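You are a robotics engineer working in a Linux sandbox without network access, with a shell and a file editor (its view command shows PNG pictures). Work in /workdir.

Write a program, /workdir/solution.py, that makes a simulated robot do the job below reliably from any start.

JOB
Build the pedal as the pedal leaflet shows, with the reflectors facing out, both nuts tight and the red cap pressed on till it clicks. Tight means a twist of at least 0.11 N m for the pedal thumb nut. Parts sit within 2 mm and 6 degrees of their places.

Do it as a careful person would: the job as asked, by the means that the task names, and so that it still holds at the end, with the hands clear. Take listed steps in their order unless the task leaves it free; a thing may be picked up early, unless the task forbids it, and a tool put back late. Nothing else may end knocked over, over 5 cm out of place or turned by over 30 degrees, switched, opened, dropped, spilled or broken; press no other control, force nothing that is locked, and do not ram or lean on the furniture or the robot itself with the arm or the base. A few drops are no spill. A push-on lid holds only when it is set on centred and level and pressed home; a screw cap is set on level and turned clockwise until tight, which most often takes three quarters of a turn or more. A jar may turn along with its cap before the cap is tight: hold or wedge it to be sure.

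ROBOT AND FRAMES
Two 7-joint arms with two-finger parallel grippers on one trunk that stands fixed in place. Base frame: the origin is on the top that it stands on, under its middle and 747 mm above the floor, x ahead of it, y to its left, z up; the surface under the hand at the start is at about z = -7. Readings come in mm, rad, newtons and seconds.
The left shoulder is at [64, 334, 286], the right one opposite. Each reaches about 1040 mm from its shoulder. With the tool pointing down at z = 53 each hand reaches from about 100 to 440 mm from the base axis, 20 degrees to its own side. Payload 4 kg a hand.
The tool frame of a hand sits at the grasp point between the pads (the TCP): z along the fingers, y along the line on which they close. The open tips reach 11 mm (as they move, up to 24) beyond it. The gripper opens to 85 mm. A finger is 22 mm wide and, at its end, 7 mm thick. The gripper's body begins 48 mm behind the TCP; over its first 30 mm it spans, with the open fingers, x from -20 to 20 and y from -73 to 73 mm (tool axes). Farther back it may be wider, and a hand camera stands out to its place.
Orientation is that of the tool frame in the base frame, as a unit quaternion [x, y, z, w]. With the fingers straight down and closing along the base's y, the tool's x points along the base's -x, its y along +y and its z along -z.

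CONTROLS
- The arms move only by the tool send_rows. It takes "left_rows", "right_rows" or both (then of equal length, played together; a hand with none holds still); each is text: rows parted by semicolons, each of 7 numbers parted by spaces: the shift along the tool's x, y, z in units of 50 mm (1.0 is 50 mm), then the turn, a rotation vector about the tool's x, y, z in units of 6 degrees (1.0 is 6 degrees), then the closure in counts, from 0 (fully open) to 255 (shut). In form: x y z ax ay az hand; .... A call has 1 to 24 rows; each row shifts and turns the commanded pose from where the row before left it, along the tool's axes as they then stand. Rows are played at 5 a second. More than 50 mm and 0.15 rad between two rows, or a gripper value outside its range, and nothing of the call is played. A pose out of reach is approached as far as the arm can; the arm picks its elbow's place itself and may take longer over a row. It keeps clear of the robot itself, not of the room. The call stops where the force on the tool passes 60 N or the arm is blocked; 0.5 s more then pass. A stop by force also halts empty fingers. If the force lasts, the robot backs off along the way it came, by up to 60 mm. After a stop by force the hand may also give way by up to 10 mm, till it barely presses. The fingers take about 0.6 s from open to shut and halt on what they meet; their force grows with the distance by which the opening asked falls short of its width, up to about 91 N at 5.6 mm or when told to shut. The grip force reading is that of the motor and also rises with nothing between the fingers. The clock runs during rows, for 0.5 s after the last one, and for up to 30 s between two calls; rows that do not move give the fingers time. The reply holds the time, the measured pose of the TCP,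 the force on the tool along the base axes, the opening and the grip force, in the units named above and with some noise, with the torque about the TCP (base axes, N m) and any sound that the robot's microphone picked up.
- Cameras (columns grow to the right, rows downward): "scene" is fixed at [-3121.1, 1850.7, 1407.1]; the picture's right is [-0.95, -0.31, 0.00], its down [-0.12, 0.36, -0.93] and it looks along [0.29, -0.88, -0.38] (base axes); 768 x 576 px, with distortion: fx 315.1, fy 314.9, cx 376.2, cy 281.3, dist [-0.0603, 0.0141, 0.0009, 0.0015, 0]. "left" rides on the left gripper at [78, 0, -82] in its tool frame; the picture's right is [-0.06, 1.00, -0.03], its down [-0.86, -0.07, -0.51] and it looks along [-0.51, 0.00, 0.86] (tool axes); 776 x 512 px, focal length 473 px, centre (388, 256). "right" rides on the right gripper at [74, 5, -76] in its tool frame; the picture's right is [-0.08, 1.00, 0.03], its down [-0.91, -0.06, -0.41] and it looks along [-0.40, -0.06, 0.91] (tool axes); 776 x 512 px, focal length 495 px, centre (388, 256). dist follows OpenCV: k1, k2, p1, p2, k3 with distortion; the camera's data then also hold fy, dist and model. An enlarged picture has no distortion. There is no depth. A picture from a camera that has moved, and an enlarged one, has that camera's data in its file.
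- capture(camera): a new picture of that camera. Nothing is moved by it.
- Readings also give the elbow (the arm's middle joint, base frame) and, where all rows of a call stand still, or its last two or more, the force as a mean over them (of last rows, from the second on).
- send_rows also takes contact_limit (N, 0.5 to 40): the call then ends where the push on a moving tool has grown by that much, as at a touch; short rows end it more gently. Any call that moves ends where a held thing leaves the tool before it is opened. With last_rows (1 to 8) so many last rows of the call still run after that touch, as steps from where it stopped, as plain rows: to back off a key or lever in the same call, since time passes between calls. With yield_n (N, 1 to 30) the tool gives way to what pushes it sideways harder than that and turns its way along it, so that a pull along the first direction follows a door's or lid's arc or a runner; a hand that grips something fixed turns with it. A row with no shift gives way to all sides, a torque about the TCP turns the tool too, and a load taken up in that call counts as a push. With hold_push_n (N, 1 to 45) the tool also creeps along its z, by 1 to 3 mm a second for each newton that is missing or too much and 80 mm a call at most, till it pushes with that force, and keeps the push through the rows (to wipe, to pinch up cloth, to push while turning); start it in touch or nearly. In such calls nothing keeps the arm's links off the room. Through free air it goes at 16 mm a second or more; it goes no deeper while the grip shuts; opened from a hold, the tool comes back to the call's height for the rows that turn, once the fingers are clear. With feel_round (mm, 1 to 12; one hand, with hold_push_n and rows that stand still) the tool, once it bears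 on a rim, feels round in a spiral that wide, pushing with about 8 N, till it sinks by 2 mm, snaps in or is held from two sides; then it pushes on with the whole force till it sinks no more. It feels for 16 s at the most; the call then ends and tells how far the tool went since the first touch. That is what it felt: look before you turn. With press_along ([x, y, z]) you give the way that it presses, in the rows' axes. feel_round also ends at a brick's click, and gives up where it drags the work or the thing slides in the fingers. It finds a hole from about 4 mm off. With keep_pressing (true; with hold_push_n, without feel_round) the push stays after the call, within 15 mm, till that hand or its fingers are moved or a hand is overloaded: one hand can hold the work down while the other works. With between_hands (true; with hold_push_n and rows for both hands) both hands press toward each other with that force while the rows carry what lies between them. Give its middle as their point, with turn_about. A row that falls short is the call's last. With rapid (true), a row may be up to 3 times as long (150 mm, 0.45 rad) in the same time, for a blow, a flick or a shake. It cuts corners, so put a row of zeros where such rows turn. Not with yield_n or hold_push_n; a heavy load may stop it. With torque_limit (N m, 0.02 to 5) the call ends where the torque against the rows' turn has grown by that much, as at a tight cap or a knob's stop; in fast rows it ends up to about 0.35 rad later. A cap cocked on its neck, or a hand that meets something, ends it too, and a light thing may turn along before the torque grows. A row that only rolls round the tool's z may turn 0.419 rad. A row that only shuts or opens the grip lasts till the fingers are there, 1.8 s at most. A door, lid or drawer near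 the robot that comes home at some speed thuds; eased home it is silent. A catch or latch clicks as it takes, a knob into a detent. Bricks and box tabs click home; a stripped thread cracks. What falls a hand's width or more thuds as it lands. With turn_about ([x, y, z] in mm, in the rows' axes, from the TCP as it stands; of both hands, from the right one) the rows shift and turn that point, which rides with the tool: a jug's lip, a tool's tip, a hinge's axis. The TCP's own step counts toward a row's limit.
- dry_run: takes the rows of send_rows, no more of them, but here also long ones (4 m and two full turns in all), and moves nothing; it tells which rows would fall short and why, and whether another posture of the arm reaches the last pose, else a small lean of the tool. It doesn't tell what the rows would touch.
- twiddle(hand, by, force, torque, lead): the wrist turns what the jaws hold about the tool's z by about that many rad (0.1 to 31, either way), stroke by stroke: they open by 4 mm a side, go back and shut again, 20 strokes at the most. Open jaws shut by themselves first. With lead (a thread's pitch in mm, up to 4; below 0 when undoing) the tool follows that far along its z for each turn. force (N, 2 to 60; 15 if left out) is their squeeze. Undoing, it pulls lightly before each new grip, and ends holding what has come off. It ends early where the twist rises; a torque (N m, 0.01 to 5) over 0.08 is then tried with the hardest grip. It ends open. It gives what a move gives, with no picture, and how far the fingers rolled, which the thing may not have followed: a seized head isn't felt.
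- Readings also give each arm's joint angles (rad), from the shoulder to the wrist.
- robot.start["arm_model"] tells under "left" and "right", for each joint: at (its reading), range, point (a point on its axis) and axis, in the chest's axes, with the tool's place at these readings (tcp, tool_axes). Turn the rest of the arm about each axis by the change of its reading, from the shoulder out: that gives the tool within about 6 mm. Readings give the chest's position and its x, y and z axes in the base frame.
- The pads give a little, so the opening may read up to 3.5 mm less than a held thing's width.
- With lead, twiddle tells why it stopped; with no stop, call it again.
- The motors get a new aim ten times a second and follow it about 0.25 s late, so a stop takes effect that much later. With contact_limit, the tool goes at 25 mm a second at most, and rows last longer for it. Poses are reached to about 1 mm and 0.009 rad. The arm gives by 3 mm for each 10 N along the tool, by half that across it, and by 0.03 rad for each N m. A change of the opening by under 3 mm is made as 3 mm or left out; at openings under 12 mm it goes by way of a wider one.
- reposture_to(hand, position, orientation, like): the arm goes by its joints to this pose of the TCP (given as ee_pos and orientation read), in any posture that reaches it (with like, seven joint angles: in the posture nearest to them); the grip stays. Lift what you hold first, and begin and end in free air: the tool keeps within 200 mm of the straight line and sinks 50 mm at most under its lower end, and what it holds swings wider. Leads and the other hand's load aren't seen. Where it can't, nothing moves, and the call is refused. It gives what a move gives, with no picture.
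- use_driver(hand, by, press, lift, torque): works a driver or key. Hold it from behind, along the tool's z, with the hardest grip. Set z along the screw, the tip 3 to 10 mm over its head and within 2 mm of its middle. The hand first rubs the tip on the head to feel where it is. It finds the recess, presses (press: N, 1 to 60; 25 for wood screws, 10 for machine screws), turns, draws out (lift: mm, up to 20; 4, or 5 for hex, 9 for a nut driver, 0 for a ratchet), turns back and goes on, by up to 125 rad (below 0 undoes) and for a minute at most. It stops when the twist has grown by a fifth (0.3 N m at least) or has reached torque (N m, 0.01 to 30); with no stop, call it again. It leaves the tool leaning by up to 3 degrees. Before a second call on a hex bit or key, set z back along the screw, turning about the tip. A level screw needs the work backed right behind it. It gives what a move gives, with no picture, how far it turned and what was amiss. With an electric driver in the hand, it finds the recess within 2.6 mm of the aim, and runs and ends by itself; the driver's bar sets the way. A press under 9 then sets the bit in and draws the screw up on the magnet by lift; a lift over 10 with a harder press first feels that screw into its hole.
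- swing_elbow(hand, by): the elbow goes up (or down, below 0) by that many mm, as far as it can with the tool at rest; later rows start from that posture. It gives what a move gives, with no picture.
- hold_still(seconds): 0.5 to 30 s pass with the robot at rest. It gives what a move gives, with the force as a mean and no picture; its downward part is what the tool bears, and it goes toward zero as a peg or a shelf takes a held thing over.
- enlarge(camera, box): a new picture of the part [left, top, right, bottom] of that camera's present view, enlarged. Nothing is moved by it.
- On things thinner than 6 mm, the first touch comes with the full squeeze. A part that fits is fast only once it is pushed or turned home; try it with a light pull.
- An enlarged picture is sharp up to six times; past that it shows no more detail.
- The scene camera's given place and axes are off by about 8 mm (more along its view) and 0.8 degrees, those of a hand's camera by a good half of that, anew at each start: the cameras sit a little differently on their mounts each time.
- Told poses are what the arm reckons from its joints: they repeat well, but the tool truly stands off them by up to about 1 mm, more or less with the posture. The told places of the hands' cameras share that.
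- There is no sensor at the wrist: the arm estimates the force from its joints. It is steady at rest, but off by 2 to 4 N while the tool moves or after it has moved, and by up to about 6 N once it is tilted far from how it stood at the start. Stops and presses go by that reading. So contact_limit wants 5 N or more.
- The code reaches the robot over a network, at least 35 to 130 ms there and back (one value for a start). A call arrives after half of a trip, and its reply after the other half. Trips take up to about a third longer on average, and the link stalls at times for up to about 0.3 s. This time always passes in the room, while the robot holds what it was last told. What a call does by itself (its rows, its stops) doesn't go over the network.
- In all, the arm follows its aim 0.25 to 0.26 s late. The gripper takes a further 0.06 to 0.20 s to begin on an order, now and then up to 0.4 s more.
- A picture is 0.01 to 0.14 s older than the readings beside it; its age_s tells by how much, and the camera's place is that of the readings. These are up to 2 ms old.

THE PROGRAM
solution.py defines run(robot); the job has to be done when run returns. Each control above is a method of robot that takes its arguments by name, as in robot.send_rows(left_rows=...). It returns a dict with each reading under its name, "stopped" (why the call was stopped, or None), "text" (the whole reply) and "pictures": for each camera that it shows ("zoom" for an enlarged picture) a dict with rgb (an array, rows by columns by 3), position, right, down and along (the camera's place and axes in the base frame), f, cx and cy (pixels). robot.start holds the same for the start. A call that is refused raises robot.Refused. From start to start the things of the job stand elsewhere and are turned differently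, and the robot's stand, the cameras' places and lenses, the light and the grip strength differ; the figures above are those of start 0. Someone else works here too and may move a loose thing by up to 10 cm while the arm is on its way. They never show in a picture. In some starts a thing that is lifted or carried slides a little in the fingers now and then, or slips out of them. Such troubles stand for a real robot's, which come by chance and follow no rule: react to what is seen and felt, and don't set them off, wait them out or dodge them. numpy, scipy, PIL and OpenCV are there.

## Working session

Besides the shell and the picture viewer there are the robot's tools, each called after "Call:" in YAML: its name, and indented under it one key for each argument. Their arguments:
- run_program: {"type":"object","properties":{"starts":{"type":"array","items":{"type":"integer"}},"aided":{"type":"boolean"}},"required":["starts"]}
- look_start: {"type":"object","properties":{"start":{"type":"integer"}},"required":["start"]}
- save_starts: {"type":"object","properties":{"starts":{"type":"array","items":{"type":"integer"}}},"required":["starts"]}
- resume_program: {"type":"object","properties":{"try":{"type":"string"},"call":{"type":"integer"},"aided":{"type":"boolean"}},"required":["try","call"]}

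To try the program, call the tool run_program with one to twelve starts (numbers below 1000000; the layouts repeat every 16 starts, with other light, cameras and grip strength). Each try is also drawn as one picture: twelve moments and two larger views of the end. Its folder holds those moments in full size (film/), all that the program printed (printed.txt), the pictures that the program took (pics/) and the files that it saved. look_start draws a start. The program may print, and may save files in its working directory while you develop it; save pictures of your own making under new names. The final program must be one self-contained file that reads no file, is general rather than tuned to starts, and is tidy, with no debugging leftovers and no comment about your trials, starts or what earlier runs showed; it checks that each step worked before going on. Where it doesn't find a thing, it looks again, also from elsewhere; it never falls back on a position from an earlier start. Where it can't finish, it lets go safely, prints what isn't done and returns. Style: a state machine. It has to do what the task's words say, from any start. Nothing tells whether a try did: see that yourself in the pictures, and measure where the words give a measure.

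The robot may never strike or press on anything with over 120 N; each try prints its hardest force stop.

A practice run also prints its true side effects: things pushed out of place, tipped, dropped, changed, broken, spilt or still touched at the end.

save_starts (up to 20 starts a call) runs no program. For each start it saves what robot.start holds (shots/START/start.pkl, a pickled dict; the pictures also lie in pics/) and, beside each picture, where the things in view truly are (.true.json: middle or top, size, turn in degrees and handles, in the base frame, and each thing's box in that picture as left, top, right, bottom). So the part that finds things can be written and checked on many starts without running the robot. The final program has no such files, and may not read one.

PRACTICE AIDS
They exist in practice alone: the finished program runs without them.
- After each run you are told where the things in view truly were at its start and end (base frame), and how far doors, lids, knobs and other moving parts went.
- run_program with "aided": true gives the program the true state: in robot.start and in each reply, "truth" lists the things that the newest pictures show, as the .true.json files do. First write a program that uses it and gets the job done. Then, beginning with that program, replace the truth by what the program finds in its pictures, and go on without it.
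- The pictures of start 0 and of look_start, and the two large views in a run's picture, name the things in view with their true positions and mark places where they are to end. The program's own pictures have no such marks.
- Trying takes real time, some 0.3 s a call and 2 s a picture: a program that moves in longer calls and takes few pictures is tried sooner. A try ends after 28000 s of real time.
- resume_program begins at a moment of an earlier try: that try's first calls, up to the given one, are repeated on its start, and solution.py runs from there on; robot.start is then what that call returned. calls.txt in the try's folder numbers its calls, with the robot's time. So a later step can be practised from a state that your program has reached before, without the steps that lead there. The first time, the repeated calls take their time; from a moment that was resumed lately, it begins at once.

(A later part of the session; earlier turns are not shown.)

```bash
cd /workdir && wc -l src/*.py && cat src/a_geom.py src/b_shapes.py
```

```text
  176 src/a_geom.py
  206 src/b_shapes.py
  240 src/c_fit.py
  232 src/d_hand.py
  175 src/e_find.py
  239 src/f_bench.py
  213 src/g_plan.py
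  492 src/h_job.py
 1973 total
import contextlib
import enum
import functools
import itertools

import cv2
import numpy as np
from scipy.spatial.transform import Rotation

# --------------------------------------------------------------------------- frames

X, Y, Z = np.eye(3)


def unit(v):
    return v / (np.linalg.norm(v, axis=-1, keepdims=True) + 1e-12)


def wrap(degrees, period=360.0):
    return (degrees + period / 2) % period - period / 2


def ramp(value, low, high):
    return np.clip((value - low) / (high - low), 0, 1)


def spin(degrees):
    """The rotation matrix of a rotation vector given in degrees."""
    return cv2.Rodrigues(np.radians(np.asarray(degrees, float)))[0]


def unspin(rotation):
    return Rotation.from_matrix(rotation).as_rotvec(degrees=True)


def frame(place=(0, 0, 0), rotation=None):
    pose = np.eye(4)
    pose[:3, 3] = place
    if rotation is not None:
        pose[:3, :3] = rotation
    return pose


def turn(degrees):
    return frame(rotation=spin(degrees))


def grow(scale):
    return np.diag([scale, scale, scale, 1.0])


def raised(pose, height):
    return frame(height * Z) @ pose


def carry(pose, points):
    return np.asarray(points, float) @ pose[:3, :3].T + pose[:3, 3]


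def bearing_of(vector):
    return np.degrees(np.arctan2(vector[1], vector[0]))


def angle_between(a, b):
    return np.degrees(np.arccos(np.clip(unit(a) @ unit(b), -1, 1)))


def swing_onto(start, goal):
    """The least rotation that lays one direction on another."""
    return spin(unit(np.cross(start, goal)) * angle_between(start, goal))


def halfway(a, b):
    return frame((a[:3, 3] + b[:3, 3]) / 2, a[:3, :3] @ spin(unspin(a[:3, :3].T @ b[:3, :3]) / 2))


inv = np.linalg.inv

# --------------------------------------------------------------------------- shapes


def circle(radius, x=0.0, y=0.0, sides=40):
    angles = np.arange(sides) * 2 * np.pi / sides
    return np.c_[x + radius * np.cos(angles), y + radius * np.sin(angles)]


def rectangle(x0, x1, y0, y1):
    return np.array([[x0, y0], [x1, y0], [x1, y1], [x0, y1]], float)


def stadium(length, width):
    angles = np.linspace(-np.pi / 2, np.pi / 2, 15)
    end = np.c_[(length - width) / 2 + width / 2 * np.cos(angles), width / 2 * np.sin(angles)]
    return np.r_[end, -end]


class Shape:
    """A rigid thing: points along its edges, and the convex solids that can hide them."""

    def __init__(self, spacing):
        self.spacing = spacing
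        self.points, self.tangents, self.side_a, self.side_b = (np.zeros((0, 3)) for _ in range(4))
        self.crease = np.zeros(0)
        self.solids, self.corners = [], []

    def edge(self, start, end, side_a, side_b, crease=1.0):
        """An edge between two faces; crease is its weight where it is not on the outline."""
        start, end = np.asarray(start, float), np.asarray(end, float)
        count = max(1, round(np.linalg.norm(end - start) / self.spacing))
        along = (np.arange(count)[:, None] + 0.5) / count
        self.points = np.r_[self.points, start + along * (end - start)]
        self.tangents = np.r_[self.tangents, [unit(end - start)] * count]
        self.side_a = np.r_[self.side_a, [side_a] * count]
        self.side_b = np.r_[self.side_b, [side_b] * count]
        self.crease = np.r_[self.crease, [crease] * count]
        return self

    def mark(self, outline, z, facing=1, weight=1.0):
        """A closed line on a level face: a hole's rim or a change of colour."""
        for a, b in zip(outline, np.roll(outline, -1, 0)):
            self.edge([*a, z], [*b, z], facing * Z, facing * Z, weight)
        return self

    @staticmethod
    def walls(outline, z0, z1, top):
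        low = np.c_[outline, np.full(len(outline), z0)]
        high = np.c_[outline if top is None else top, np.full(len(outline), z1)]
        return low, high, unit(np.cross(np.roll(low, -1, 0) - low, high - low))

    def wire(self, outline, z0, z1, top=None, creases=(1.0, 1.0, 1.0)):
        """The edges of a prism or frustum; creases weigh its foot, side and top edges."""
        low, high, normals = self.walls(outline, z0, z1, top)
        for i in range(len(low)):
            if creases[0] is not None:
                self.edge(low[i - 1], low[i], normals[i - 1], -Z, creases[0])
            if creases[2] is not None:
                self.edge(high[i - 1], high[i], normals[i - 1], Z, creases[2])
            sharp = normals[i - 1] @ normals[i] < 0.8
            self.edge(low[i], high[i], normals[i - 1], normals[i], creases[1] * sharp)
        return self

    def bulk(self, outline, z0, z1, top=None):
        low, high, normals = self.walls(outline, z0, z1, top)
        self.corners.append(np.r_[low, high])
        self.solids.append(np.r_[np.c_[normals, -np.sum(normals * low, 1)],
                                 [[0, 0, -1, z0], [0, 0, 1, -z1]]])
        return self

    def solid(self, outline, z0, z1, top=None, creases=(1.0, 1.0, 1.0)):
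        return self.wire(outline, z0, z1, top, creases).bulk(outline, z0, z1, top)

    def weights(self, eye):
        """How well each edge point should show from the eye, hiding aside."""
        rays = eye - self.points
        a = np.sum(rays * self.side_a, 1) > 0
        b = np.sum(rays * self.side_b, 1) > 0
        return np.where(a != b, 1.0, self.crease * (a & b))

    def hides(self, points, eye, margin):
        """Which of the points the solids, swollen by the margin, hide from the eye."""
        hidden = np.zeros(len(points), bool)
        for planes in self.solids:
            at_point = points @ planes[:, :3].T + planes[:, 3] - margin
            at_eye = planes[:, :3] @ eye + planes[:, 3] - margin
            change = at_point - at_eye
            crossing = at_point / np.where(np.abs(change) < 1e-9, 1e-9, change)
            enter = np.where(at_point > 0, np.where(at_eye > 0, 2, crossing), 0).max(1)
            leave = np.where((at_eye > 0) & (at_point <= 0), crossing, 1).min(1)
            hidden |= enter < leave
        return hidden

    def distance(self, points):
        """A lower bound of the points' distances from the solids; negative inside."""
        return np.min([(points @ p[:, :3].T + p[:, 3]).max(1) for p in self.solids], 0)


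# --------------------------------------------------------------------------- the kit
# Nominal sizes in mm; the kit's common scale is measured. A part's frame stands on its
# underside, on the axis of its hole. The jig's frame lies on the lower plate, x along the rods.

ROD_X, SLOT_X = 28.0, 11.3
ROD_TOP, SPINDLE_TOP, BODY_TOP, PLATE_TOP = 78.3, 75.6, 64.0, 67.0
JIG_RISE, FOOT_HEIGHT, BOARD_THICKNESS = 41.2, 19.6, 12.0
BOARD_OUTLINE = rectangle(-360, 360, -110, 110)
FOOT_OUTLINE = rectangle(-64.7, 64.7, -44.7, 44.7)


def bearing_shape():
    shape = Shape(1.5).solid(circle(9.5), 0.5, 6.0, creases=(0.2, 0, 0.2))
    for radius in (8.28, 6.46):
        shape.mark(circle(radius), 6.5, 1, 2.0).mark(circle(radius), 0, -1, 2.0)
    return shape


def barrel_shape():
    shape = Shape(2.5).solid(circle(12.45), 0.6, 63.4, creases=(0.7, 0, 0.7))
    for radius, weight in ((11.9, 0.3), (10.3, 0.6)):
        shape.mark(circle(radius), 64, 1, weight).mark(circle(radius), 0, -1, weight)
    return shape


def block_shape():
    half = np.array([(-11, -10), (15.2, -10), (15.2, -4.6), (13.45, -4.6), (13.45, -6.4), (9.15, -6.4)])
    shape = Shape(1.5).wire(np.r_[half, half[::-1] * [1, -1]], 0, 64, creases=(0.4, 0.2, 0.4))
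    shape.bulk(rectangle(-11, 9.15, -10, 10), 0, 64)
    for y0, y1, lip0, lip1 in ((-10, -6.4, -10, -4.6), (6.4, 10, 4.6, 10)):
        shape.bulk(rectangle(0, 15.2, y0, y1), 0, 64).bulk(rectangle(13.45, 15.2, lip0, lip1), 0, 64)
    hole = rectangle(-2.85, 2.85, -2.85, 2.85)
    return shape.mark(hole, 64).mark(hole, 0, -1)


def reflector_shape():
    return Shape(1.2).solid(rectangle(-1.75, 1.75, -5.95, 5.95), 0.1, 61.9, creases=(0.2, 0.1, 0.2))


def plate_shape():
    shape = Shape(2.0).solid(stadium(90, 24), 0, 3, creases=(0.5, 0, 0.5))
    for hole in (circle(5.25, sides=20), circle(2.8, -ROD_X, sides=16), circle(2.8, ROD_X, sides=16)):
        shape.mark(hole, 3).mark(hole, 0, -1)
    return shape


def nut_shape():
    shape = Shape(1.5).solid(circle(6.03), 0.35, 4.6, creases=(1, 0, None))
    shape.solid(circle(9.2), 4.6, 13.4, creases=(0.2, 0, 0))
    shape.mark(circle(8.68), 14, 1, 0.8).mark(circle(3.67, sides=24), 14)
    return shape.mark(circle(8.68), 4, -1, 0.8).mark(circle(5.65), 0, -1).mark(circle(3.15, sides=24), 0, -1)


def cap_shape():
    shape = Shape(1.5).solid(circle(8.87), 0.1, 10.7, creases=(0.4, 0, 0))
    shape.solid(circle(8.87), 10.7, 13, circle(7.5), creases=(None, 0, 0.5))
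    return shape.mark(circle(5.1, sides=24), 0, -1)


def jig_shape():
    shape = Shape(3.0).solid(stadium(90, 24), -3, 0, creases=(0, 0, 1))
    shape.solid(circle(4.87), 0, 73.8, creases=(0, 0, 0))
    shape.solid(circle(4.87, sides=24), 73.8, SPINDLE_TOP, circle(3.7, sides=24), creases=(None, 0, 0.5))
    for x in (-ROD_X, ROD_X):
        shape.solid(rectangle(x - 2.5, x + 2.5, -2.5, 2.5), 0, 63.6, creases=(0, 0.3, 0.3))
        shape.solid(circle(2.5, x, sides=20), 63.5, 76.6, creases=(None, 0, 0))
        shape.solid(circle(2.5, x, sides=12), 76.6, ROD_TOP, circle(1.5, x, sides=12), creases=(None, 0, 1))
    shape.spacing = 6.0
    return shape.solid(FOOT_OUTLINE, -JIG_RISE, FOOT_HEIGHT - JIG_RISE, creases=(0, 0, 0.4))


AMBER, RED, BLACK, BLUE, NAVY = range(5)


class Kind:
    """A sort of thing: its shape, the ways it can lie, and its colour with points that show it.

    A way to lie is a turn from upright, with the period of its look about the vertical (0: round).
    It is held at the height hold, with the finger tips bite beyond. A reversible thing is the same
    upside down."""

    def __init__(self, name, shape, ways, hold=0.0, bite=0.0, colour=None, core=(), reversible=True):
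        self.name, self.shape, self.hold, self.bite = name, shape, hold, bite
        self.colour, self.core, self.reversible = colour, np.reshape(core, (-1, 3)), reversible
        self.ways = [(turn(tip), period) for tip, period in ways]
        self.period = ways[0][1]
        self.low, self.high = shape.points.min(0), shape.points.max(0)
        self.size = self.high - self.low
        self.centre = (self.low + self.high) / 2
        self.middle = self.centre * Z
        self.tall = self.size[2] > 40


def layers_of(outline, heights):
    return [(x, y, z) for x, y in outline for z in heights]


UPRIGHT, OVER, ON_BACK, ON_FRONT, ON_SIDE, ON_COLLAR = 0 * X, 180 * X, -90 * Y, 90 * Y, 90 * X, 51 * X
EITHER_WAY_UP = [(UPRIGHT, 0), (OVER, 0), (ON_SIDE, 360)]
BEARING = Kind("bearing", bearing_shape(), [(UPRIGHT, 0), (ON_SIDE, 180)], hold=3.25, bite=3.0,
               colour=BLUE, core=layers_of(circle(7.4, sides=12), [6.5]))
BARREL = Kind("barrel", barrel_shape(), [(UPRIGHT, 0), (ON_SIDE, 180)], hold=54, bite=10,
              core=layers_of(circle(8, sides=4), [6, 24, 40, 58]))
BLOCK = Kind("tread block", block_shape(), [(UPRIGHT, 360), (ON_BACK, 180), (ON_FRONT, 180), (ON_SIDE, 360)],
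             hold=54, bite=10, colour=BLACK, core=layers_of(rectangle(-8, 12, -7.5, 7.5), [4, 22, 42, 60, 62]))
REFLECTOR = Kind("reflector", reflector_shape(), [(UPRIGHT, 180), (ON_BACK, 180), (ON_SIDE, 180)],
                 hold=54, bite=8, colour=AMBER, core=layers_of([(0, -4), (0, 4)], [4, 14, 24, 34, 43, 52, 59]))
PLATE = Kind("end plate", plate_shape(), [(UPRIGHT, 180)], hold=1.5, bite=3.5)
NUT = Kind("thumb nut", nut_shape(), [*EITHER_WAY_UP, (ON_COLLAR, 360)], hold=8.5, bite=5,
           colour=AMBER, core=layers_of(circle(6.3, sides=10), [10]), reversible=False)
CAP = Kind("red cap", cap_shape(), EITHER_WAY_UP, hold=6.5, bite=4.5,
           colour=RED, core=layers_of(circle(6.3, sides=10), [7]), reversible=False)
JIG = Kind("jig", jig_shape(), [(UPRIGHT, 180)], colour=BLUE, reversible=False,
           core=layers_of([(x, y) for x in (-55, -20, 20, 55) for y in (-34, 34)], [FOOT_HEIGHT - JIG_RISE]))
BOARD = Shape(14.0).solid(BOARD_OUTLINE, -BOARD_THICKNESS, 0, creases=(0, 0, 0))

# The wooden pegs, rests and holders that are fixed to the board: outline, height and what rests on top.
FIXTURES = ([(circle(8, x, -75), 8.0, BEARING) for x in (160, 230)]
            + [(rectangle(x - 4, x + 4, 40, 80), 12.0, PLATE) for x in (211, 249)]
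            + [(rectangle(x - 10, x + 10, 10.5, 39.5), 16.0, None) for x in (-280, -190)])


class Step:
    """One part to fit. x and z give its seat in the jig's frame. Its underside meets the jig at the
    height entry and slides freely down to rest. A snug part has to be pressed, by fingers straddle apart."""

    def __init__(self, title, kind, x, z, entry, straddle, rest=None, snug=False):
        self.title, self.kind, self.x, self.z, self.straddle = title, kind, x, z, straddle
        self.entry, self.rest, self.snug = entry, z if rest is None else rest, snug


LEAFLET = [
    Step("lower bearing", BEARING, 0, 0, SPINDLE_TOP, 13),
    Step("barrel", BARREL, 0, 0, SPINDLE_TOP, 15, rest=10.0, snug=True),
    Step("upper bearing", BEARING, 0, 57.4, SPINDLE_TOP, 13, snug=True),
    Step("first tread block", BLOCK, ROD_X, 0, ROD_TOP, 12),
    Step("second tread block", BLOCK, -ROD_X, 0, ROD_TOP, 12),
    Step("first reflector", REFLECTOR, ROD_X + SLOT_X, 0, BODY_TOP, 0),
    Step("second reflector", REFLECTOR, -ROD_X - SLOT_X, 0, BODY_TOP, 0),
    Step("end plate", PLATE, 0, BODY_TOP, ROD_TOP, 14),
    Step("first thumb nut", NUT, ROD_X, PLATE_TOP, ROD_TOP, 26, rest=71.5),
    Step("second thumb nut", NUT, -ROD_X, PLATE_TOP, ROD_TOP, 26, rest=71.5),
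    Step("red cap", CAP, 0, 67.7, SPINDLE_TOP, 0, rest=69.0, snug=True),
]

# --------------------------------------------------------------------------- the gripper


def tip_reach(gap):
    """How far the finger tips stand beyond the TCP; they swing on 57.5 mm links."""
    return -33.3 + np.sqrt(57.5 ** 2 - (gap / 2 - 5.5) ** 2)


def finger_boxes(gap):
    """One finger as boxes in the tool frame: half width in x, then the spans in y and z."""
    y, tip = gap / 2, tip_reach(gap)
    return [(11, y, y + 6.6, tip - 37, tip - 2), (8.5, y, y + 6.6, tip - 37, tip),
            (8, y + 6, y + 13.5, tip - 40, tip - 6), (19.5, y + 1, y + 15, tip - 58, tip - 37.5),
            (14, y + 1, y + 32, tip - 58, tip - 40), (20, 0.6 * y, 0.5 * y + 52, -55, tip - 54)]


@functools.lru_cache(maxsize=None)
def jaws_shape(gap):
    shape = Shape(5.0).bulk(rectangle(-20, 20, -70, 70), -95, -48)
    for half, y0, y1, z0, z1 in finger_boxes(gap):
        shape.bulk(rectangle(-half, half, y0, y1), z0, z1).bulk(rectangle(-half, half, -y1, -y0), z0, z1)
    return shape


def box_points(low, high, spacing):
    """Points all over the faces of a box."""
    axes = [np.linspace(a, b, 1 + int(np.ceil((b - a) / spacing))) for a, b in zip(low, high)]
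    points = np.stack(np.meshgrid(*axes), -1).reshape(-1, 3)
    return points[np.any((points == low) | (points == high), 1)]


@functools.lru_cache(maxsize=None)
def finger_points(gaps):
    """Points on both fingers at each of these openings."""
    one = np.concatenate([box_points((-half, y0, z0), (half, y1, z1), 4.0)
                          for gap in gaps for half, y0, y1, z0, z1 in finger_boxes(gap)[:3]])
    return np.r_[one, one * [1, -1, 1]]


@functools.lru_cache(maxsize=None)
def body_points(gap):
    """Points on the knuckles, the palm, the camera and the wrist."""
    knuckle = np.concatenate([box_points((-half, y0, z0), (half, y1, z1), 12.0)
                              for half, y0, y1, z0, z1 in finger_boxes(gap)[3:]])
    wrist = layers_of(circle(45, sides=20), np.arange(-78, -350, -15)) + layers_of(circle(32, sides=14), [-78])
    return np.r_[knuckle, knuckle * [1, -1, 1], box_points((-20, -40, -50), (20, 40, -48), 12.0),
                 box_points((50, -46, -115), (102, 46, -70), 14.0), wrist]


def strip_shape():
    """The light flank of a finger pad that faces the camera, from the middle of the pad's tip."""
    shape = Shape(1.0)
    for y in (-2.5, 2.5):
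        shape.edge([11, y, -36], [11, y, -11], X, X)
    shape.spacing = 0.25
    return shape.edge([11, -2, -36.7], [11, 2, -36.7], X, X).edge([10.3, -2, -1.7], [10.3, 2, -1.7], X, X)


STRIP = strip_shape()
```

```bash
cd /workdir && cat src/c_fit.py src/d_hand.py
```

```text
# --------------------------------------------------------------------------- pictures and edge fitting


class View:
    """One picture of a hand camera. The hand's correction turns the told camera into the true one."""

    def __init__(self, picture, hand, gap):
        self.hand, self.gap = hand, gap
        self.rgb = np.ascontiguousarray(picture["rgb"])
        self.focal = float(picture["f"])
        self.centre = np.array([picture["cx"], picture["cy"]], float) - 0.5
        self.size = np.array(self.rgb.shape[1::-1])
        self.told = camera_pose(picture)
        self.tone = np.log(cv2.GaussianBlur(self.rgb.astype(np.float32), (0, 0), 0.7) + 40)

    @property
    def camera(self):
        return self.told @ self.hand.correction

    @property
    def tool(self):
        return self.told @ inv(self.hand.told_mount)

    def pixels(self, in_camera):
        return self.centre + self.focal * in_camera[..., :2] / np.maximum(in_camera[..., 2:], 1.0)

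    def project(self, points):
        return self.pixels(carry(inv(self.camera), points))

    def holds(self, pixels, border=3):
        return np.all((pixels > border) & (pixels < self.size - 1 - border), -1)

    def fingers(self):
        return jaws_shape(round(self.gap * 2) / 2), self.tool

    def shows(self, points):
        """Which points of the base frame lie in the picture and clear of the fingers."""
        jaws, tool = self.fingers()
        hidden = jaws.hides(carry(inv(tool), points), self.hand.mount[:3, 3], 1.0)
        return self.holds(self.project(points)) & ~hidden


def camera_pose(picture):
    axes = np.array([picture["right"], picture["down"], picture["along"]], float).T
    return frame(picture["position"], Rotation.from_matrix(axes).as_matrix())


def sample(image, pixels):
    return cv2.remap(image, pixels.astype(np.float32), None, cv2.INTER_LINEAR,
                     borderMode=cv2.BORDER_REPLICATE)


class Sight:
    """A shape in one view; place(x) gives its pose in the camera for the unknowns x."""

    def __init__(self, view, shape, place, screens=()):
        self.view, self.shape, self.place = view, shape, place
        self.screens = [(other, inv(pose) @ view.camera) for other, pose in screens]

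    def visible(self, x):
        pose = self.place(x)
        eye = inv(pose)[:3, 3]
        weights = self.shape.weights(eye)
        chosen = np.flatnonzero(weights)
        points = carry(pose, self.shape.points[chosen])
        tangents = unit(self.shape.tangents[chosen] @ pose[:3, :3].T)
        across = np.linalg.norm(np.cross(tangents, unit(points)), axis=1)
        keep = (points[:, 2] > 20) & self.view.holds(self.view.pixels(points), 6) & (across > 0.15)
        keep &= ~self.shape.hides(self.shape.points[chosen], eye, -0.05)
        for other, from_camera in self.screens:
            keep &= ~other.hides(carry(from_camera, points), from_camera[:3, 3], -0.1)
        return chosen[keep], (weights[chosen] * across)[keep]

    def scan(self, x, sigma, offsets):
        """Edge strength across each visible edge point, at offsets given in mm at the thing.

        Returns the strengths, how each point moves across its edge with x (mm per sigma),
        the points' weights and the size of a pixel there."""
        chosen, weights = self.visible(x)
        if len(chosen) < 3:
            return None
        view, own = self.view, self.shape.points[chosen]
        pose = self.place(x)
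        points = carry(pose, own)
        pixels, grain = view.pixels(points), points[:, 2] / view.focal
        along = unit(view.pixels(carry(pose, own + 0.1 * self.shape.tangents[chosen])) - pixels)
        normal = along[:, ::-1] * [1, -1]
        moved = [view.pixels(carry(self.place(x + 0.01 * step), own)) - pixels for step in np.diag(sigma)]
        slopes = 100 * np.sum(np.array(moved) * normal, 2).T * grain[:, None]
        line = pixels[:, None] + (offsets / grain[:, None])[..., None] * normal[:, None]
        half = np.maximum(1.0, 0.7 * (offsets[1] - offsets[0]) / grain)[:, None, None] * normal[:, None]
        rise = sum(sample(view.tone, line + half + k * along[:, None])
                   - sample(view.tone, line - half + k * along[:, None]) for k in (-1.5, 0, 1.5)) / 3
        drift = sample(view.tone, line + along[:, None]) - sample(view.tone, line - along[:, None])
        return np.maximum(contrast(rise) - contrast(drift), 0), slopes, weights, grain


def contrast(change):
    """The size of a change of tone; a change of hue counts double, as shadows have little of it."""
    grey = change.mean(-1, keepdims=True)
    return np.sqrt(grey[..., 0] ** 2 + 4 * np.mean((change - grey) ** 2, -1))


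def scan_all(sights, x, sigma, offsets):
    scans = [s for s in (sight.scan(x, sigma, offsets) for sight in sights) if s is not None]
    return [np.concatenate(part) for part in zip(*scans)] if scans else None


def search_step(sights, x, sigma, reach):
    """The change of x, within about reach mm, that lays the most edge points on edges."""
    offsets = np.linspace(-1.4 * reach, 1.4 * reach, 57)
    scan = scan_all(sights, x, sigma, offsets)
    if scan is None:
        return np.zeros(len(x))
    strength, slopes, weights, _ = (part[::1 + len(scan[0]) // 500] for part in scan)
    merit = (strength / (strength + 0.1) * weights[:, None]).astype(np.float32)
    merit[:, [0, -1]] = merit.mean(1, keepdims=True)
    random = np.random.default_rng(0)
    stiffness = np.eye(len(x)) + slopes.T @ slopes / len(slopes) * len(x) * (1.6 / reach) ** 2
    spread = np.linalg.cholesky(inv(stiffness))
    best, rows = np.zeros((1, len(x))), np.arange(len(merit))
    for width, blur in ((1.0, 2.0), (0.4, 1.2), (0.15, 0.7)):
        tries = best[random.integers(len(best), size=900)] + width * random.normal(size=(900, len(x))) @ spread.T
        tries = np.r_[best, tries]
        columns = np.rint((tries @ slopes.T - offsets[0]) / (offsets[1] - offsets[0]))
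        soft = cv2.GaussianBlur(merit, (13, 1), blur)
        scores = soft[rows, np.clip(columns, 0, len(offsets) - 1).astype(int)].mean(1)
        best = tries[np.argsort(0.001 * np.sum(tries ** 2, 1) - scores)[:12]]
    return best[0] * sigma


def nearest_edges(strength, offsets, expected, tolerance):
    """For each edge point, the offset and strength of the likeliest edge near the expected offset."""
    before, here, after = strength[:, :-2], strength[:, 1:-1], strength[:, 2:]
    peak = (here >= before) & (here > after)
    shift = np.clip(0.5 * (before - after) / np.minimum(before - 2 * here + after, -1e-9), -0.5, 0.5)
    place = offsets[1:-1] + shift * (offsets[1] - offsets[0])
    merit = peak * here / (here + 0.3) * np.exp(-0.5 * ((place - expected[:, None]) / tolerance[:, None]) ** 2)
    pick = np.arange(len(merit)), merit.argmax(1)
    return place[pick], here[pick] * peak[pick]


def fit(sights, guess, sigma, reach, start=None):
    """Fit the unknowns to the edges in the pictures. Returns them and the share of edges found."""
    guess, sigma = np.array(guess, float), np.array(sigma, float)
    x = np.array(guess if start is None else start, float)
    while reach > 0.9:
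        x += search_step(sights, x, sigma, reach)
        reach /= 3
    quality, doubt = 0.0, 0.15 if len({sight.view for sight in sights}) == 1 else 0.35
    for slack in (2.0, 1.0):
        grain = max(np.linalg.norm(carry(s.place(x), s.shape.points.mean(0))) / s.view.focal for s in sights)
        offsets = np.linspace(-1, 1, 49) * max(1.2, 5 * grain)
        scan = scan_all(sights, x, sigma, offsets)
        if scan is None:
            return x, 0.0
        strength, slopes, weights, grains = scan
        tolerance = slack * np.hypot(doubt, 0.8 * grains)
        step = np.zeros(len(x))
        for _ in range(5):
            place, found = nearest_edges(strength, offsets, slopes @ step, tolerance)
            agree = found ** 2 / (found ** 2 + 0.05 ** 2) / (1 + ((place - slopes @ step) / tolerance) ** 4)
            trust = 0.3 * weights * agree / tolerance ** 2
            step = np.linalg.solve((slopes.T * trust) @ slopes + np.eye(len(x)),
                                   slopes.T @ (trust * place) - (x - guess) / sigma)
        x += step * sigma
        quality = np.sum(weights * agree) / (np.sum(weights) + 5)
    return x, quality


def nudged(pose, x, pivot=(0, 0, 0)):
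    """The pose shifted by x[:3] and turned about its own pivot by x[3:6], along the outer axes."""
    middle = carry(pose, pivot)
    return frame(middle + x[:3], spin(x[3:6])) @ frame(-middle) @ pose


def fit_pose(views, shape, pose, sigma, reach, screens=(), pivot=(0, 0, 0), scale=1.0, axes=np.eye(4)):
    """Refine a thing's pose; sigma counts along the given axes. Returns the pose and the fit's quality.

    Its size is left a little free, lest a small error in that be read as a large one in distance."""
    local = inv(axes) @ pose

    def place(x, back):
        return back @ nudged(local, x, pivot) @ frame(-x[6] * np.array(pivot)) @ grow(scale * (1 + x[6]))

    sights = [Sight(view, shape, functools.partial(place, back=inv(view.camera) @ axes), [view.fingers(), *screens])
              for view in views]
    x, quality = fit(sights, np.zeros(7), np.maximum([*sigma, 0.012], 1e-3), reach)
    return axes @ nudged(local, x, pivot), quality


CAMERA_SIGMA = np.array([3.0, 3.0, 6.0, 0.3, 0.3, 0.3])


def correction_of(x):
    return frame(x[:3], spin(x[3:6]))


def finger_sights(views):
    """Both finger pads in each view. The unknowns correct the camera, then each view's opening."""
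    def place(x, index, side):
        gap = views[index].gap + x[6 + index]
        mount = views[index].hand.told_mount @ correction_of(x)
        return inv(mount) @ frame([0, side * (gap / 2 + 3.95), tip_reach(gap)])

    sights = [Sight(view, STRIP, functools.partial(place, index=index, side=side))
              for index, view in enumerate(views) for side in (-1, 1)]
    return sights, np.r_[CAMERA_SIGMA, [0.25] * len(views)]


def fit_camera_to_fingers(views):
    """Where a hand's camera truly sits, from pictures of its own fingers at several openings."""
    sights, sigma = finger_sights(views)
    starts = [np.r_[0, down, along, np.zeros(len(sigma) - 3)] for down in (0, -4, 4) for along in (0, -6, 6, -13, 13)]
    x, _ = max((fit(sights, 0 * sigma, sigma, 8, start) for start in starts), key=lambda result: result[1])
    return correction_of(x)


def fit_camera_to_bench(finger_views, views, board, jig, scale):
    """Fit a hand's camera, the board, the jig that stands on it and the kit's scale together."""
    sights, sigma = finger_sights(finger_views)
    sigma = np.r_[sigma, [2, 2, 0.3], [2, 2, 1], 3, 0.01]

    def poses(x):
        for pose, (dx, dy, yaw), rise in ((board, x[-8:-5], 0), (jig, x[-5:-2], JIG_RISE)):
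            yield nudged(pose, np.array([dx, dy, x[-2] + x[-1] * rise - pose[2, 3], 0, 0, yaw]))

    def place(x, view, index):
        return inv(view.told @ correction_of(x)) @ list(poses(x))[index] @ grow(x[-1])

    for view in views:
        sights += [Sight(view, BOARD, functools.partial(place, view=view, index=0),
                         [view.fingers(), (JIG.shape, jig @ grow(scale))]),
                   Sight(view, JIG.shape, functools.partial(place, view=view, index=1), [view.fingers()])]
    guess = np.r_[np.zeros(len(sigma) - 2), board[2, 3], scale]
    known = views[0].hand.correction
    x = np.r_[known[:3, 3], unspin(known[:3, :3]), guess[6:]]
    for reach in (2.5, 0, 0, 0):
        x, _ = fit(sights, guess, sigma, reach, x)
    return correction_of(x), *poses(x), x[-1]
# --------------------------------------------------------------------------- the arms

WRIST_BACK, UPPER_ARM, FOREARM = 309.5, 420.8, 314.4
GIVE = 0.4  # mm for each N
SAFE_HEIGHT = 330.0


def tool_rotation(heading, pitch=0.0):
    """Fingers down with the camera toward the heading; pitch swings the fingers toward the camera."""
    return spin(heading * Z) @ np.diag([1.0, -1.0, -1.0]) @ spin(pitch * Y)


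def heading_of(pose):
    return bearing_of(np.cross(Z, pose[:3, 1]))


def counts_of(gap):
    return int(np.clip(round(255 * (1 - gap / 85.0)), 0, 255))


class Trouble(Exception):
    """A step did not go as planned."""


class Hand:
    """One arm with its gripper and camera. aim is the commanded pose, pose the measured one."""

    def __init__(self, robot, name):
        self.robot, self.name = robot, name
        self.side = 1 if name == "left" else -1
        start = robot.start
        foot, shoulder = np.array(start["arm_model"][name]["point"][:2]) + start["chest position"]
        self.shoulder = np.array([foot[0], foot[1], shoulder[2]])
        self.clicked = False
        self.read(start)
        self.aim, self.readings = self.pose, 1
        self.counts = counts_of(self.gap)
        self.told_mount = inv(self.pose) @ camera_pose(start["pictures"][name])
        self.focal = float(start["pictures"][name]["f"])
        self.picture_size = np.array(np.shape(start["pictures"][name]["rgb"])[1::-1], float)
        self.correction, self.white = np.eye(4), np.full(3, 130.0)
        self.parking = self.resting(self.side * 75)
        self.barred = []

    # ---- readings

    def read(self, reply):
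        self.reply = reply
        rotation = Rotation.from_quat(reply[self.name + "_orientation"]).as_matrix()
        self.pose = frame(reply[self.name + "_ee_pos"], rotation)
        self.force = np.array(reply[self.name + "_wrist_force"], float)
        self.gap = float(reply[self.name + "_finger_gap"])
        self.squeeze = float(reply[self.name + "_gripper_force"])
        self.joints = np.array(reply[self.name + "_joint angles"], float)
        self.clicked |= any(sound in str(reply.get("heard")) for sound in ("snap", "click"))
        return reply

    @property
    def mount(self):
        return self.told_mount @ self.correction

    def capture(self):
        return View(self.robot.capture(camera=self.name)["pictures"][self.name], self, self.gap)

    def pixels(self, pose, points):
        """Where points of the base frame would lie in the picture from a tool pose."""
        seen = carry(inv(pose @ self.mount), points)
        return self.picture_size / 2 + self.focal * seen[..., :2] / np.maximum(seen[..., 2:], 1)

    def zoom(self, points):
        """An enlarged picture that holds these points of the base frame."""
        size = self.picture_size
        pixels = np.clip(self.pixels(self.pose, points), 0, size)
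        span = size * np.clip(np.max((np.ptp(pixels, axis=0) + 24) / size), 1 / 5, 1)
        corner = np.clip((pixels.min(0) + pixels.max(0) - span) / 2, 0, size - span)
        box = [int(v) for v in (*corner, *(corner + span))]
        return View(self.robot.enlarge(camera=self.name, box=box)["pictures"]["zoom"], self, self.gap)

    # ---- kinematics

    def wrist(self, pose):
        """Where the wrist is from the shoulder."""
        return pose[:3, 3] - WRIST_BACK * pose[:3, 2] - self.shoulder

    def resting(self, bearing):
        """A high pose where the upper arm stands upright, so that the shoulder unwinds without swinging the hand."""
        return frame(self.shoulder * [1, 1, 0] + spin(bearing * Z) @ [315, 0, SAFE_HEIGHT], tool_rotation(bearing))

    def posture(self, pose):
        """The joint angles for a tool pose, with the elbow up."""
        reach = self.wrist(pose)
        length, outward = np.linalg.norm(reach), unit(reach * [1, 1, 0])
        hinge = np.array([-outward[1], outward[0], 0])
        bend = np.arccos(np.clip((length ** 2 - UPPER_ARM ** 2 - FOREARM ** 2) / (2 * UPPER_ARM * FOREARM), -1, 1))
        lean = np.arccos(reach[2] / length) - np.arctan2(FOREARM * np.sin(bend), UPPER_ARM + FOREARM * np.cos(bend))
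        forearm = np.sin(lean + bend) * outward + np.cos(lean + bend) * Z
        inward = np.cos(lean + bend) * outward - np.sin(lean + bend) * Z
        fingers = pose[:3, 2]
        return np.array([-self.side * np.arctan2(outward[1], outward[0]), lean, 0.0, bend,
                         self.side * np.arctan2(fingers @ hinge, fingers @ inward),
                         np.arccos(np.clip(fingers @ forearm, -1, 1)),
                         -self.side * np.arctan2(forearm @ pose[:3, 1], forearm @ pose[:3, 0])])

    def strain(self, pose):
        """A cost that grows toward the ends of the arm's range, and is infinite beyond them."""
        length, angles = np.linalg.norm(self.wrist(pose)), np.degrees(self.posture(pose))
        swivel, _, _, _, twist, bend, roll = np.abs(angles)
        if not 252 < length < 718 or swivel > 150 or twist > 120 or not 8 < bend < 112 or roll > 162:
            return np.inf
        refusals = sum(np.linalg.norm((pose - old)[:2, 3]) < 40 and np.linalg.norm((pose - old)[:3, :3]) < 0.6
                       for old in self.barred)
        to_other_arm = np.linalg.norm((carry(pose, -100 * Z) - self.shoulder * [1, -1, 1])[:2])
        return (8 * ramp(length, 280, 252) + 10 * ramp(length, 640, 718) + 150 * ramp(angles[0], 88, 118)
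                + 8 * ramp(twist, 60, 120) + 8 * ramp(bend, 30, 8) + 8 * ramp(bend, 95, 112)
                + 10 * ramp(roll, 110, 162) + roll / 60 + 20 * ramp(to_other_arm, 130, 100) + 200 * refusals)

    def wound_heading(self, pose, roll=0.0):
        """The tool's heading, counted so that the wrist's last joint is nearest to that angle."""
        middle = bearing_of(self.wrist(pose)) - self.side * np.degrees(roll)
        return middle + wrap(heading_of(pose) - middle)

    def route(self, goals, step):
        """Poses from the aim through the goals, one for each row. The wrist never winds through its stop."""
        poses, start, heading = [], self.aim, self.wound_heading(self.aim, self.joints[6])
        for goal in goals:
            sweep = wrap(heading_of(goal) - heading)
            if abs(sweep) > 10:
                sweep = self.wound_heading(goal) - heading
            lean = tool_rotation(heading).T @ start[:3, :3]
            swing = unspin(lean.T @ tool_rotation(heading + sweep).T @ goal[:3, :3])
            shift = goal[:3, 3] - start[:3, 3]
            count = np.ceil(max(np.linalg.norm(shift) / step, (np.linalg.norm(swing) + abs(sweep)) / 8, 1e-6))
            poses += [frame(start[:3, 3] + t * shift, tool_rotation(heading + t * sweep) @ lean @ spin(t * swing))
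                      for t in np.arange(1, count + 1) / count]
            start, heading = goal, heading + sweep
        return poses

    # ---- motion

    def rows(self, poses):
        rows, last = [], self.aim
        for pose in poses:
            change = inv(last) @ pose
            numbers = [*(change[:3, 3] / 50), *(unspin(change[:3, :3]) / 6)]
            rows.append(" ".join(f"{v:.6f}" for v in numbers) + f" {self.counts}")
            last = pose
        return {self.name + "_rows": "; ".join(rows)}

    def play(self, poses, **options):
        """Play one row for each pose. Returns why the robot stopped, or None."""
        for first in range(0, len(poses), 24):
            batch = poses[first:first + 24]
            reply = self.read(self.robot.send_rows(**self.rows(batch), **options))
            self.aim = batch[-1]
            if reply["stopped"] or "hold_push_n" in options:
                self.forget_aim()
            if reply["stopped"]:
                return reply["stopped"]
        return None

    def forget_aim(self):
        self.aim, self.readings = self.pose, 0

    def miss(self, goal):
        """How far the tool stands from a pose, in mm, with 1 mm for each degree."""
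        change = inv(goal) @ self.pose
        return np.linalg.norm(change[:3, 3]) + np.linalg.norm(unspin(change[:3, :3]))

    def go(self, *goals, step=40.0, slack=3.0):
        """Move through free air. Each arrival also sharpens the estimate of the commanded pose."""
        stopped = self.play(self.route(goals, step) + [goals[-1]])
        if stopped and "left the tool" in stopped and len(goals) == 1:
            stopped = self.play(self.route(goals, step) + [goals[-1]])
        if stopped:
            raise Trouble(f"the {self.name} arm was stopped on its way: {stopped}")
        for corrections_left in (2, 1, 0):
            miss, change = self.miss(goals[-1]), inv(self.aim) @ self.pose
            self.readings = min(self.readings + 1, 4) if miss < 3 else 1
            self.aim = self.aim @ frame(change[:3, 3] / self.readings, spin(unspin(change[:3, :3]) / self.readings))
            if not (corrections_left and 3 <= miss <= 25):
                break
            self.play(self.route(goals[-1:], 10.0) + [goals[-1]])
        if miss > slack:
            raise Trouble(f"the {self.name} arm fell short of its aim")

    def can_follow(self, goals):
        poses = self.route(goals, 200.0)
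        keep = np.unique(np.linspace(0, len(poses) - 1, 24).round().astype(int))
        return "every row is in reach" in self.robot.dry_run(**self.rows([poses[i] for i in keep]))["text"]

    def approach(self, goal, step, limit):
        """Move till the goal or a touch. Returns whether something was touched."""
        before = self.force
        stopped = self.play(self.route([goal], step), contact_limit=limit)
        return bool(stopped) or np.linalg.norm(self.force - before) > limit

    def push_down(self, force, seconds, **options):
        """Press straight down where the tool stands, then ease off by as much as the arm has given."""
        down = [float(v) for v in -self.aim[2, :3]]
        if not self.play([self.aim] * round(5 * seconds), hold_push_n=force, press_along=down, **options):
            self.aim = raised(self.pose, -GIVE * force)
            self.play([self.pose] * 2)

    def open_to(self, gap):
        if self.counts != counts_of(gap):
            self.counts = counts_of(gap)
            self.play([self.aim])

    def grips(self, width):
        return self.squeeze > 8 and width - 3.3 < self.gap < width + 2.5

    def twiddle(self, **options):
        reply = self.read(self.robot.twiddle(hand=self.name, **options))
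        self.counts = counts_of(self.gap)
        self.forget_aim()
        return reply

    def is_twisted(self):
        return abs(self.joints[0]) > 2.75 or abs(self.joints[2]) > 2.95 or abs(self.joints[4]) > 2.2

    def straighten(self):
        """Take up the plain elbow-up posture where the tool stands, if the arm finds a way to it."""
        pose = self.aim
        for _ in range(3):
            with contextlib.suppress(self.robot.Refused):
                self.read(self.robot.reposture_to(
                    hand=self.name, position=pose[:3, 3].tolist(), like=self.posture(pose).tolist(),
                    orientation=Rotation.from_matrix(pose[:3, :3]).as_quat().tolist()))
                break
            with contextlib.suppress(self.robot.Refused):
                self.read(self.robot.swing_elbow(hand=self.name, by=100))
        self.forget_aim()
```

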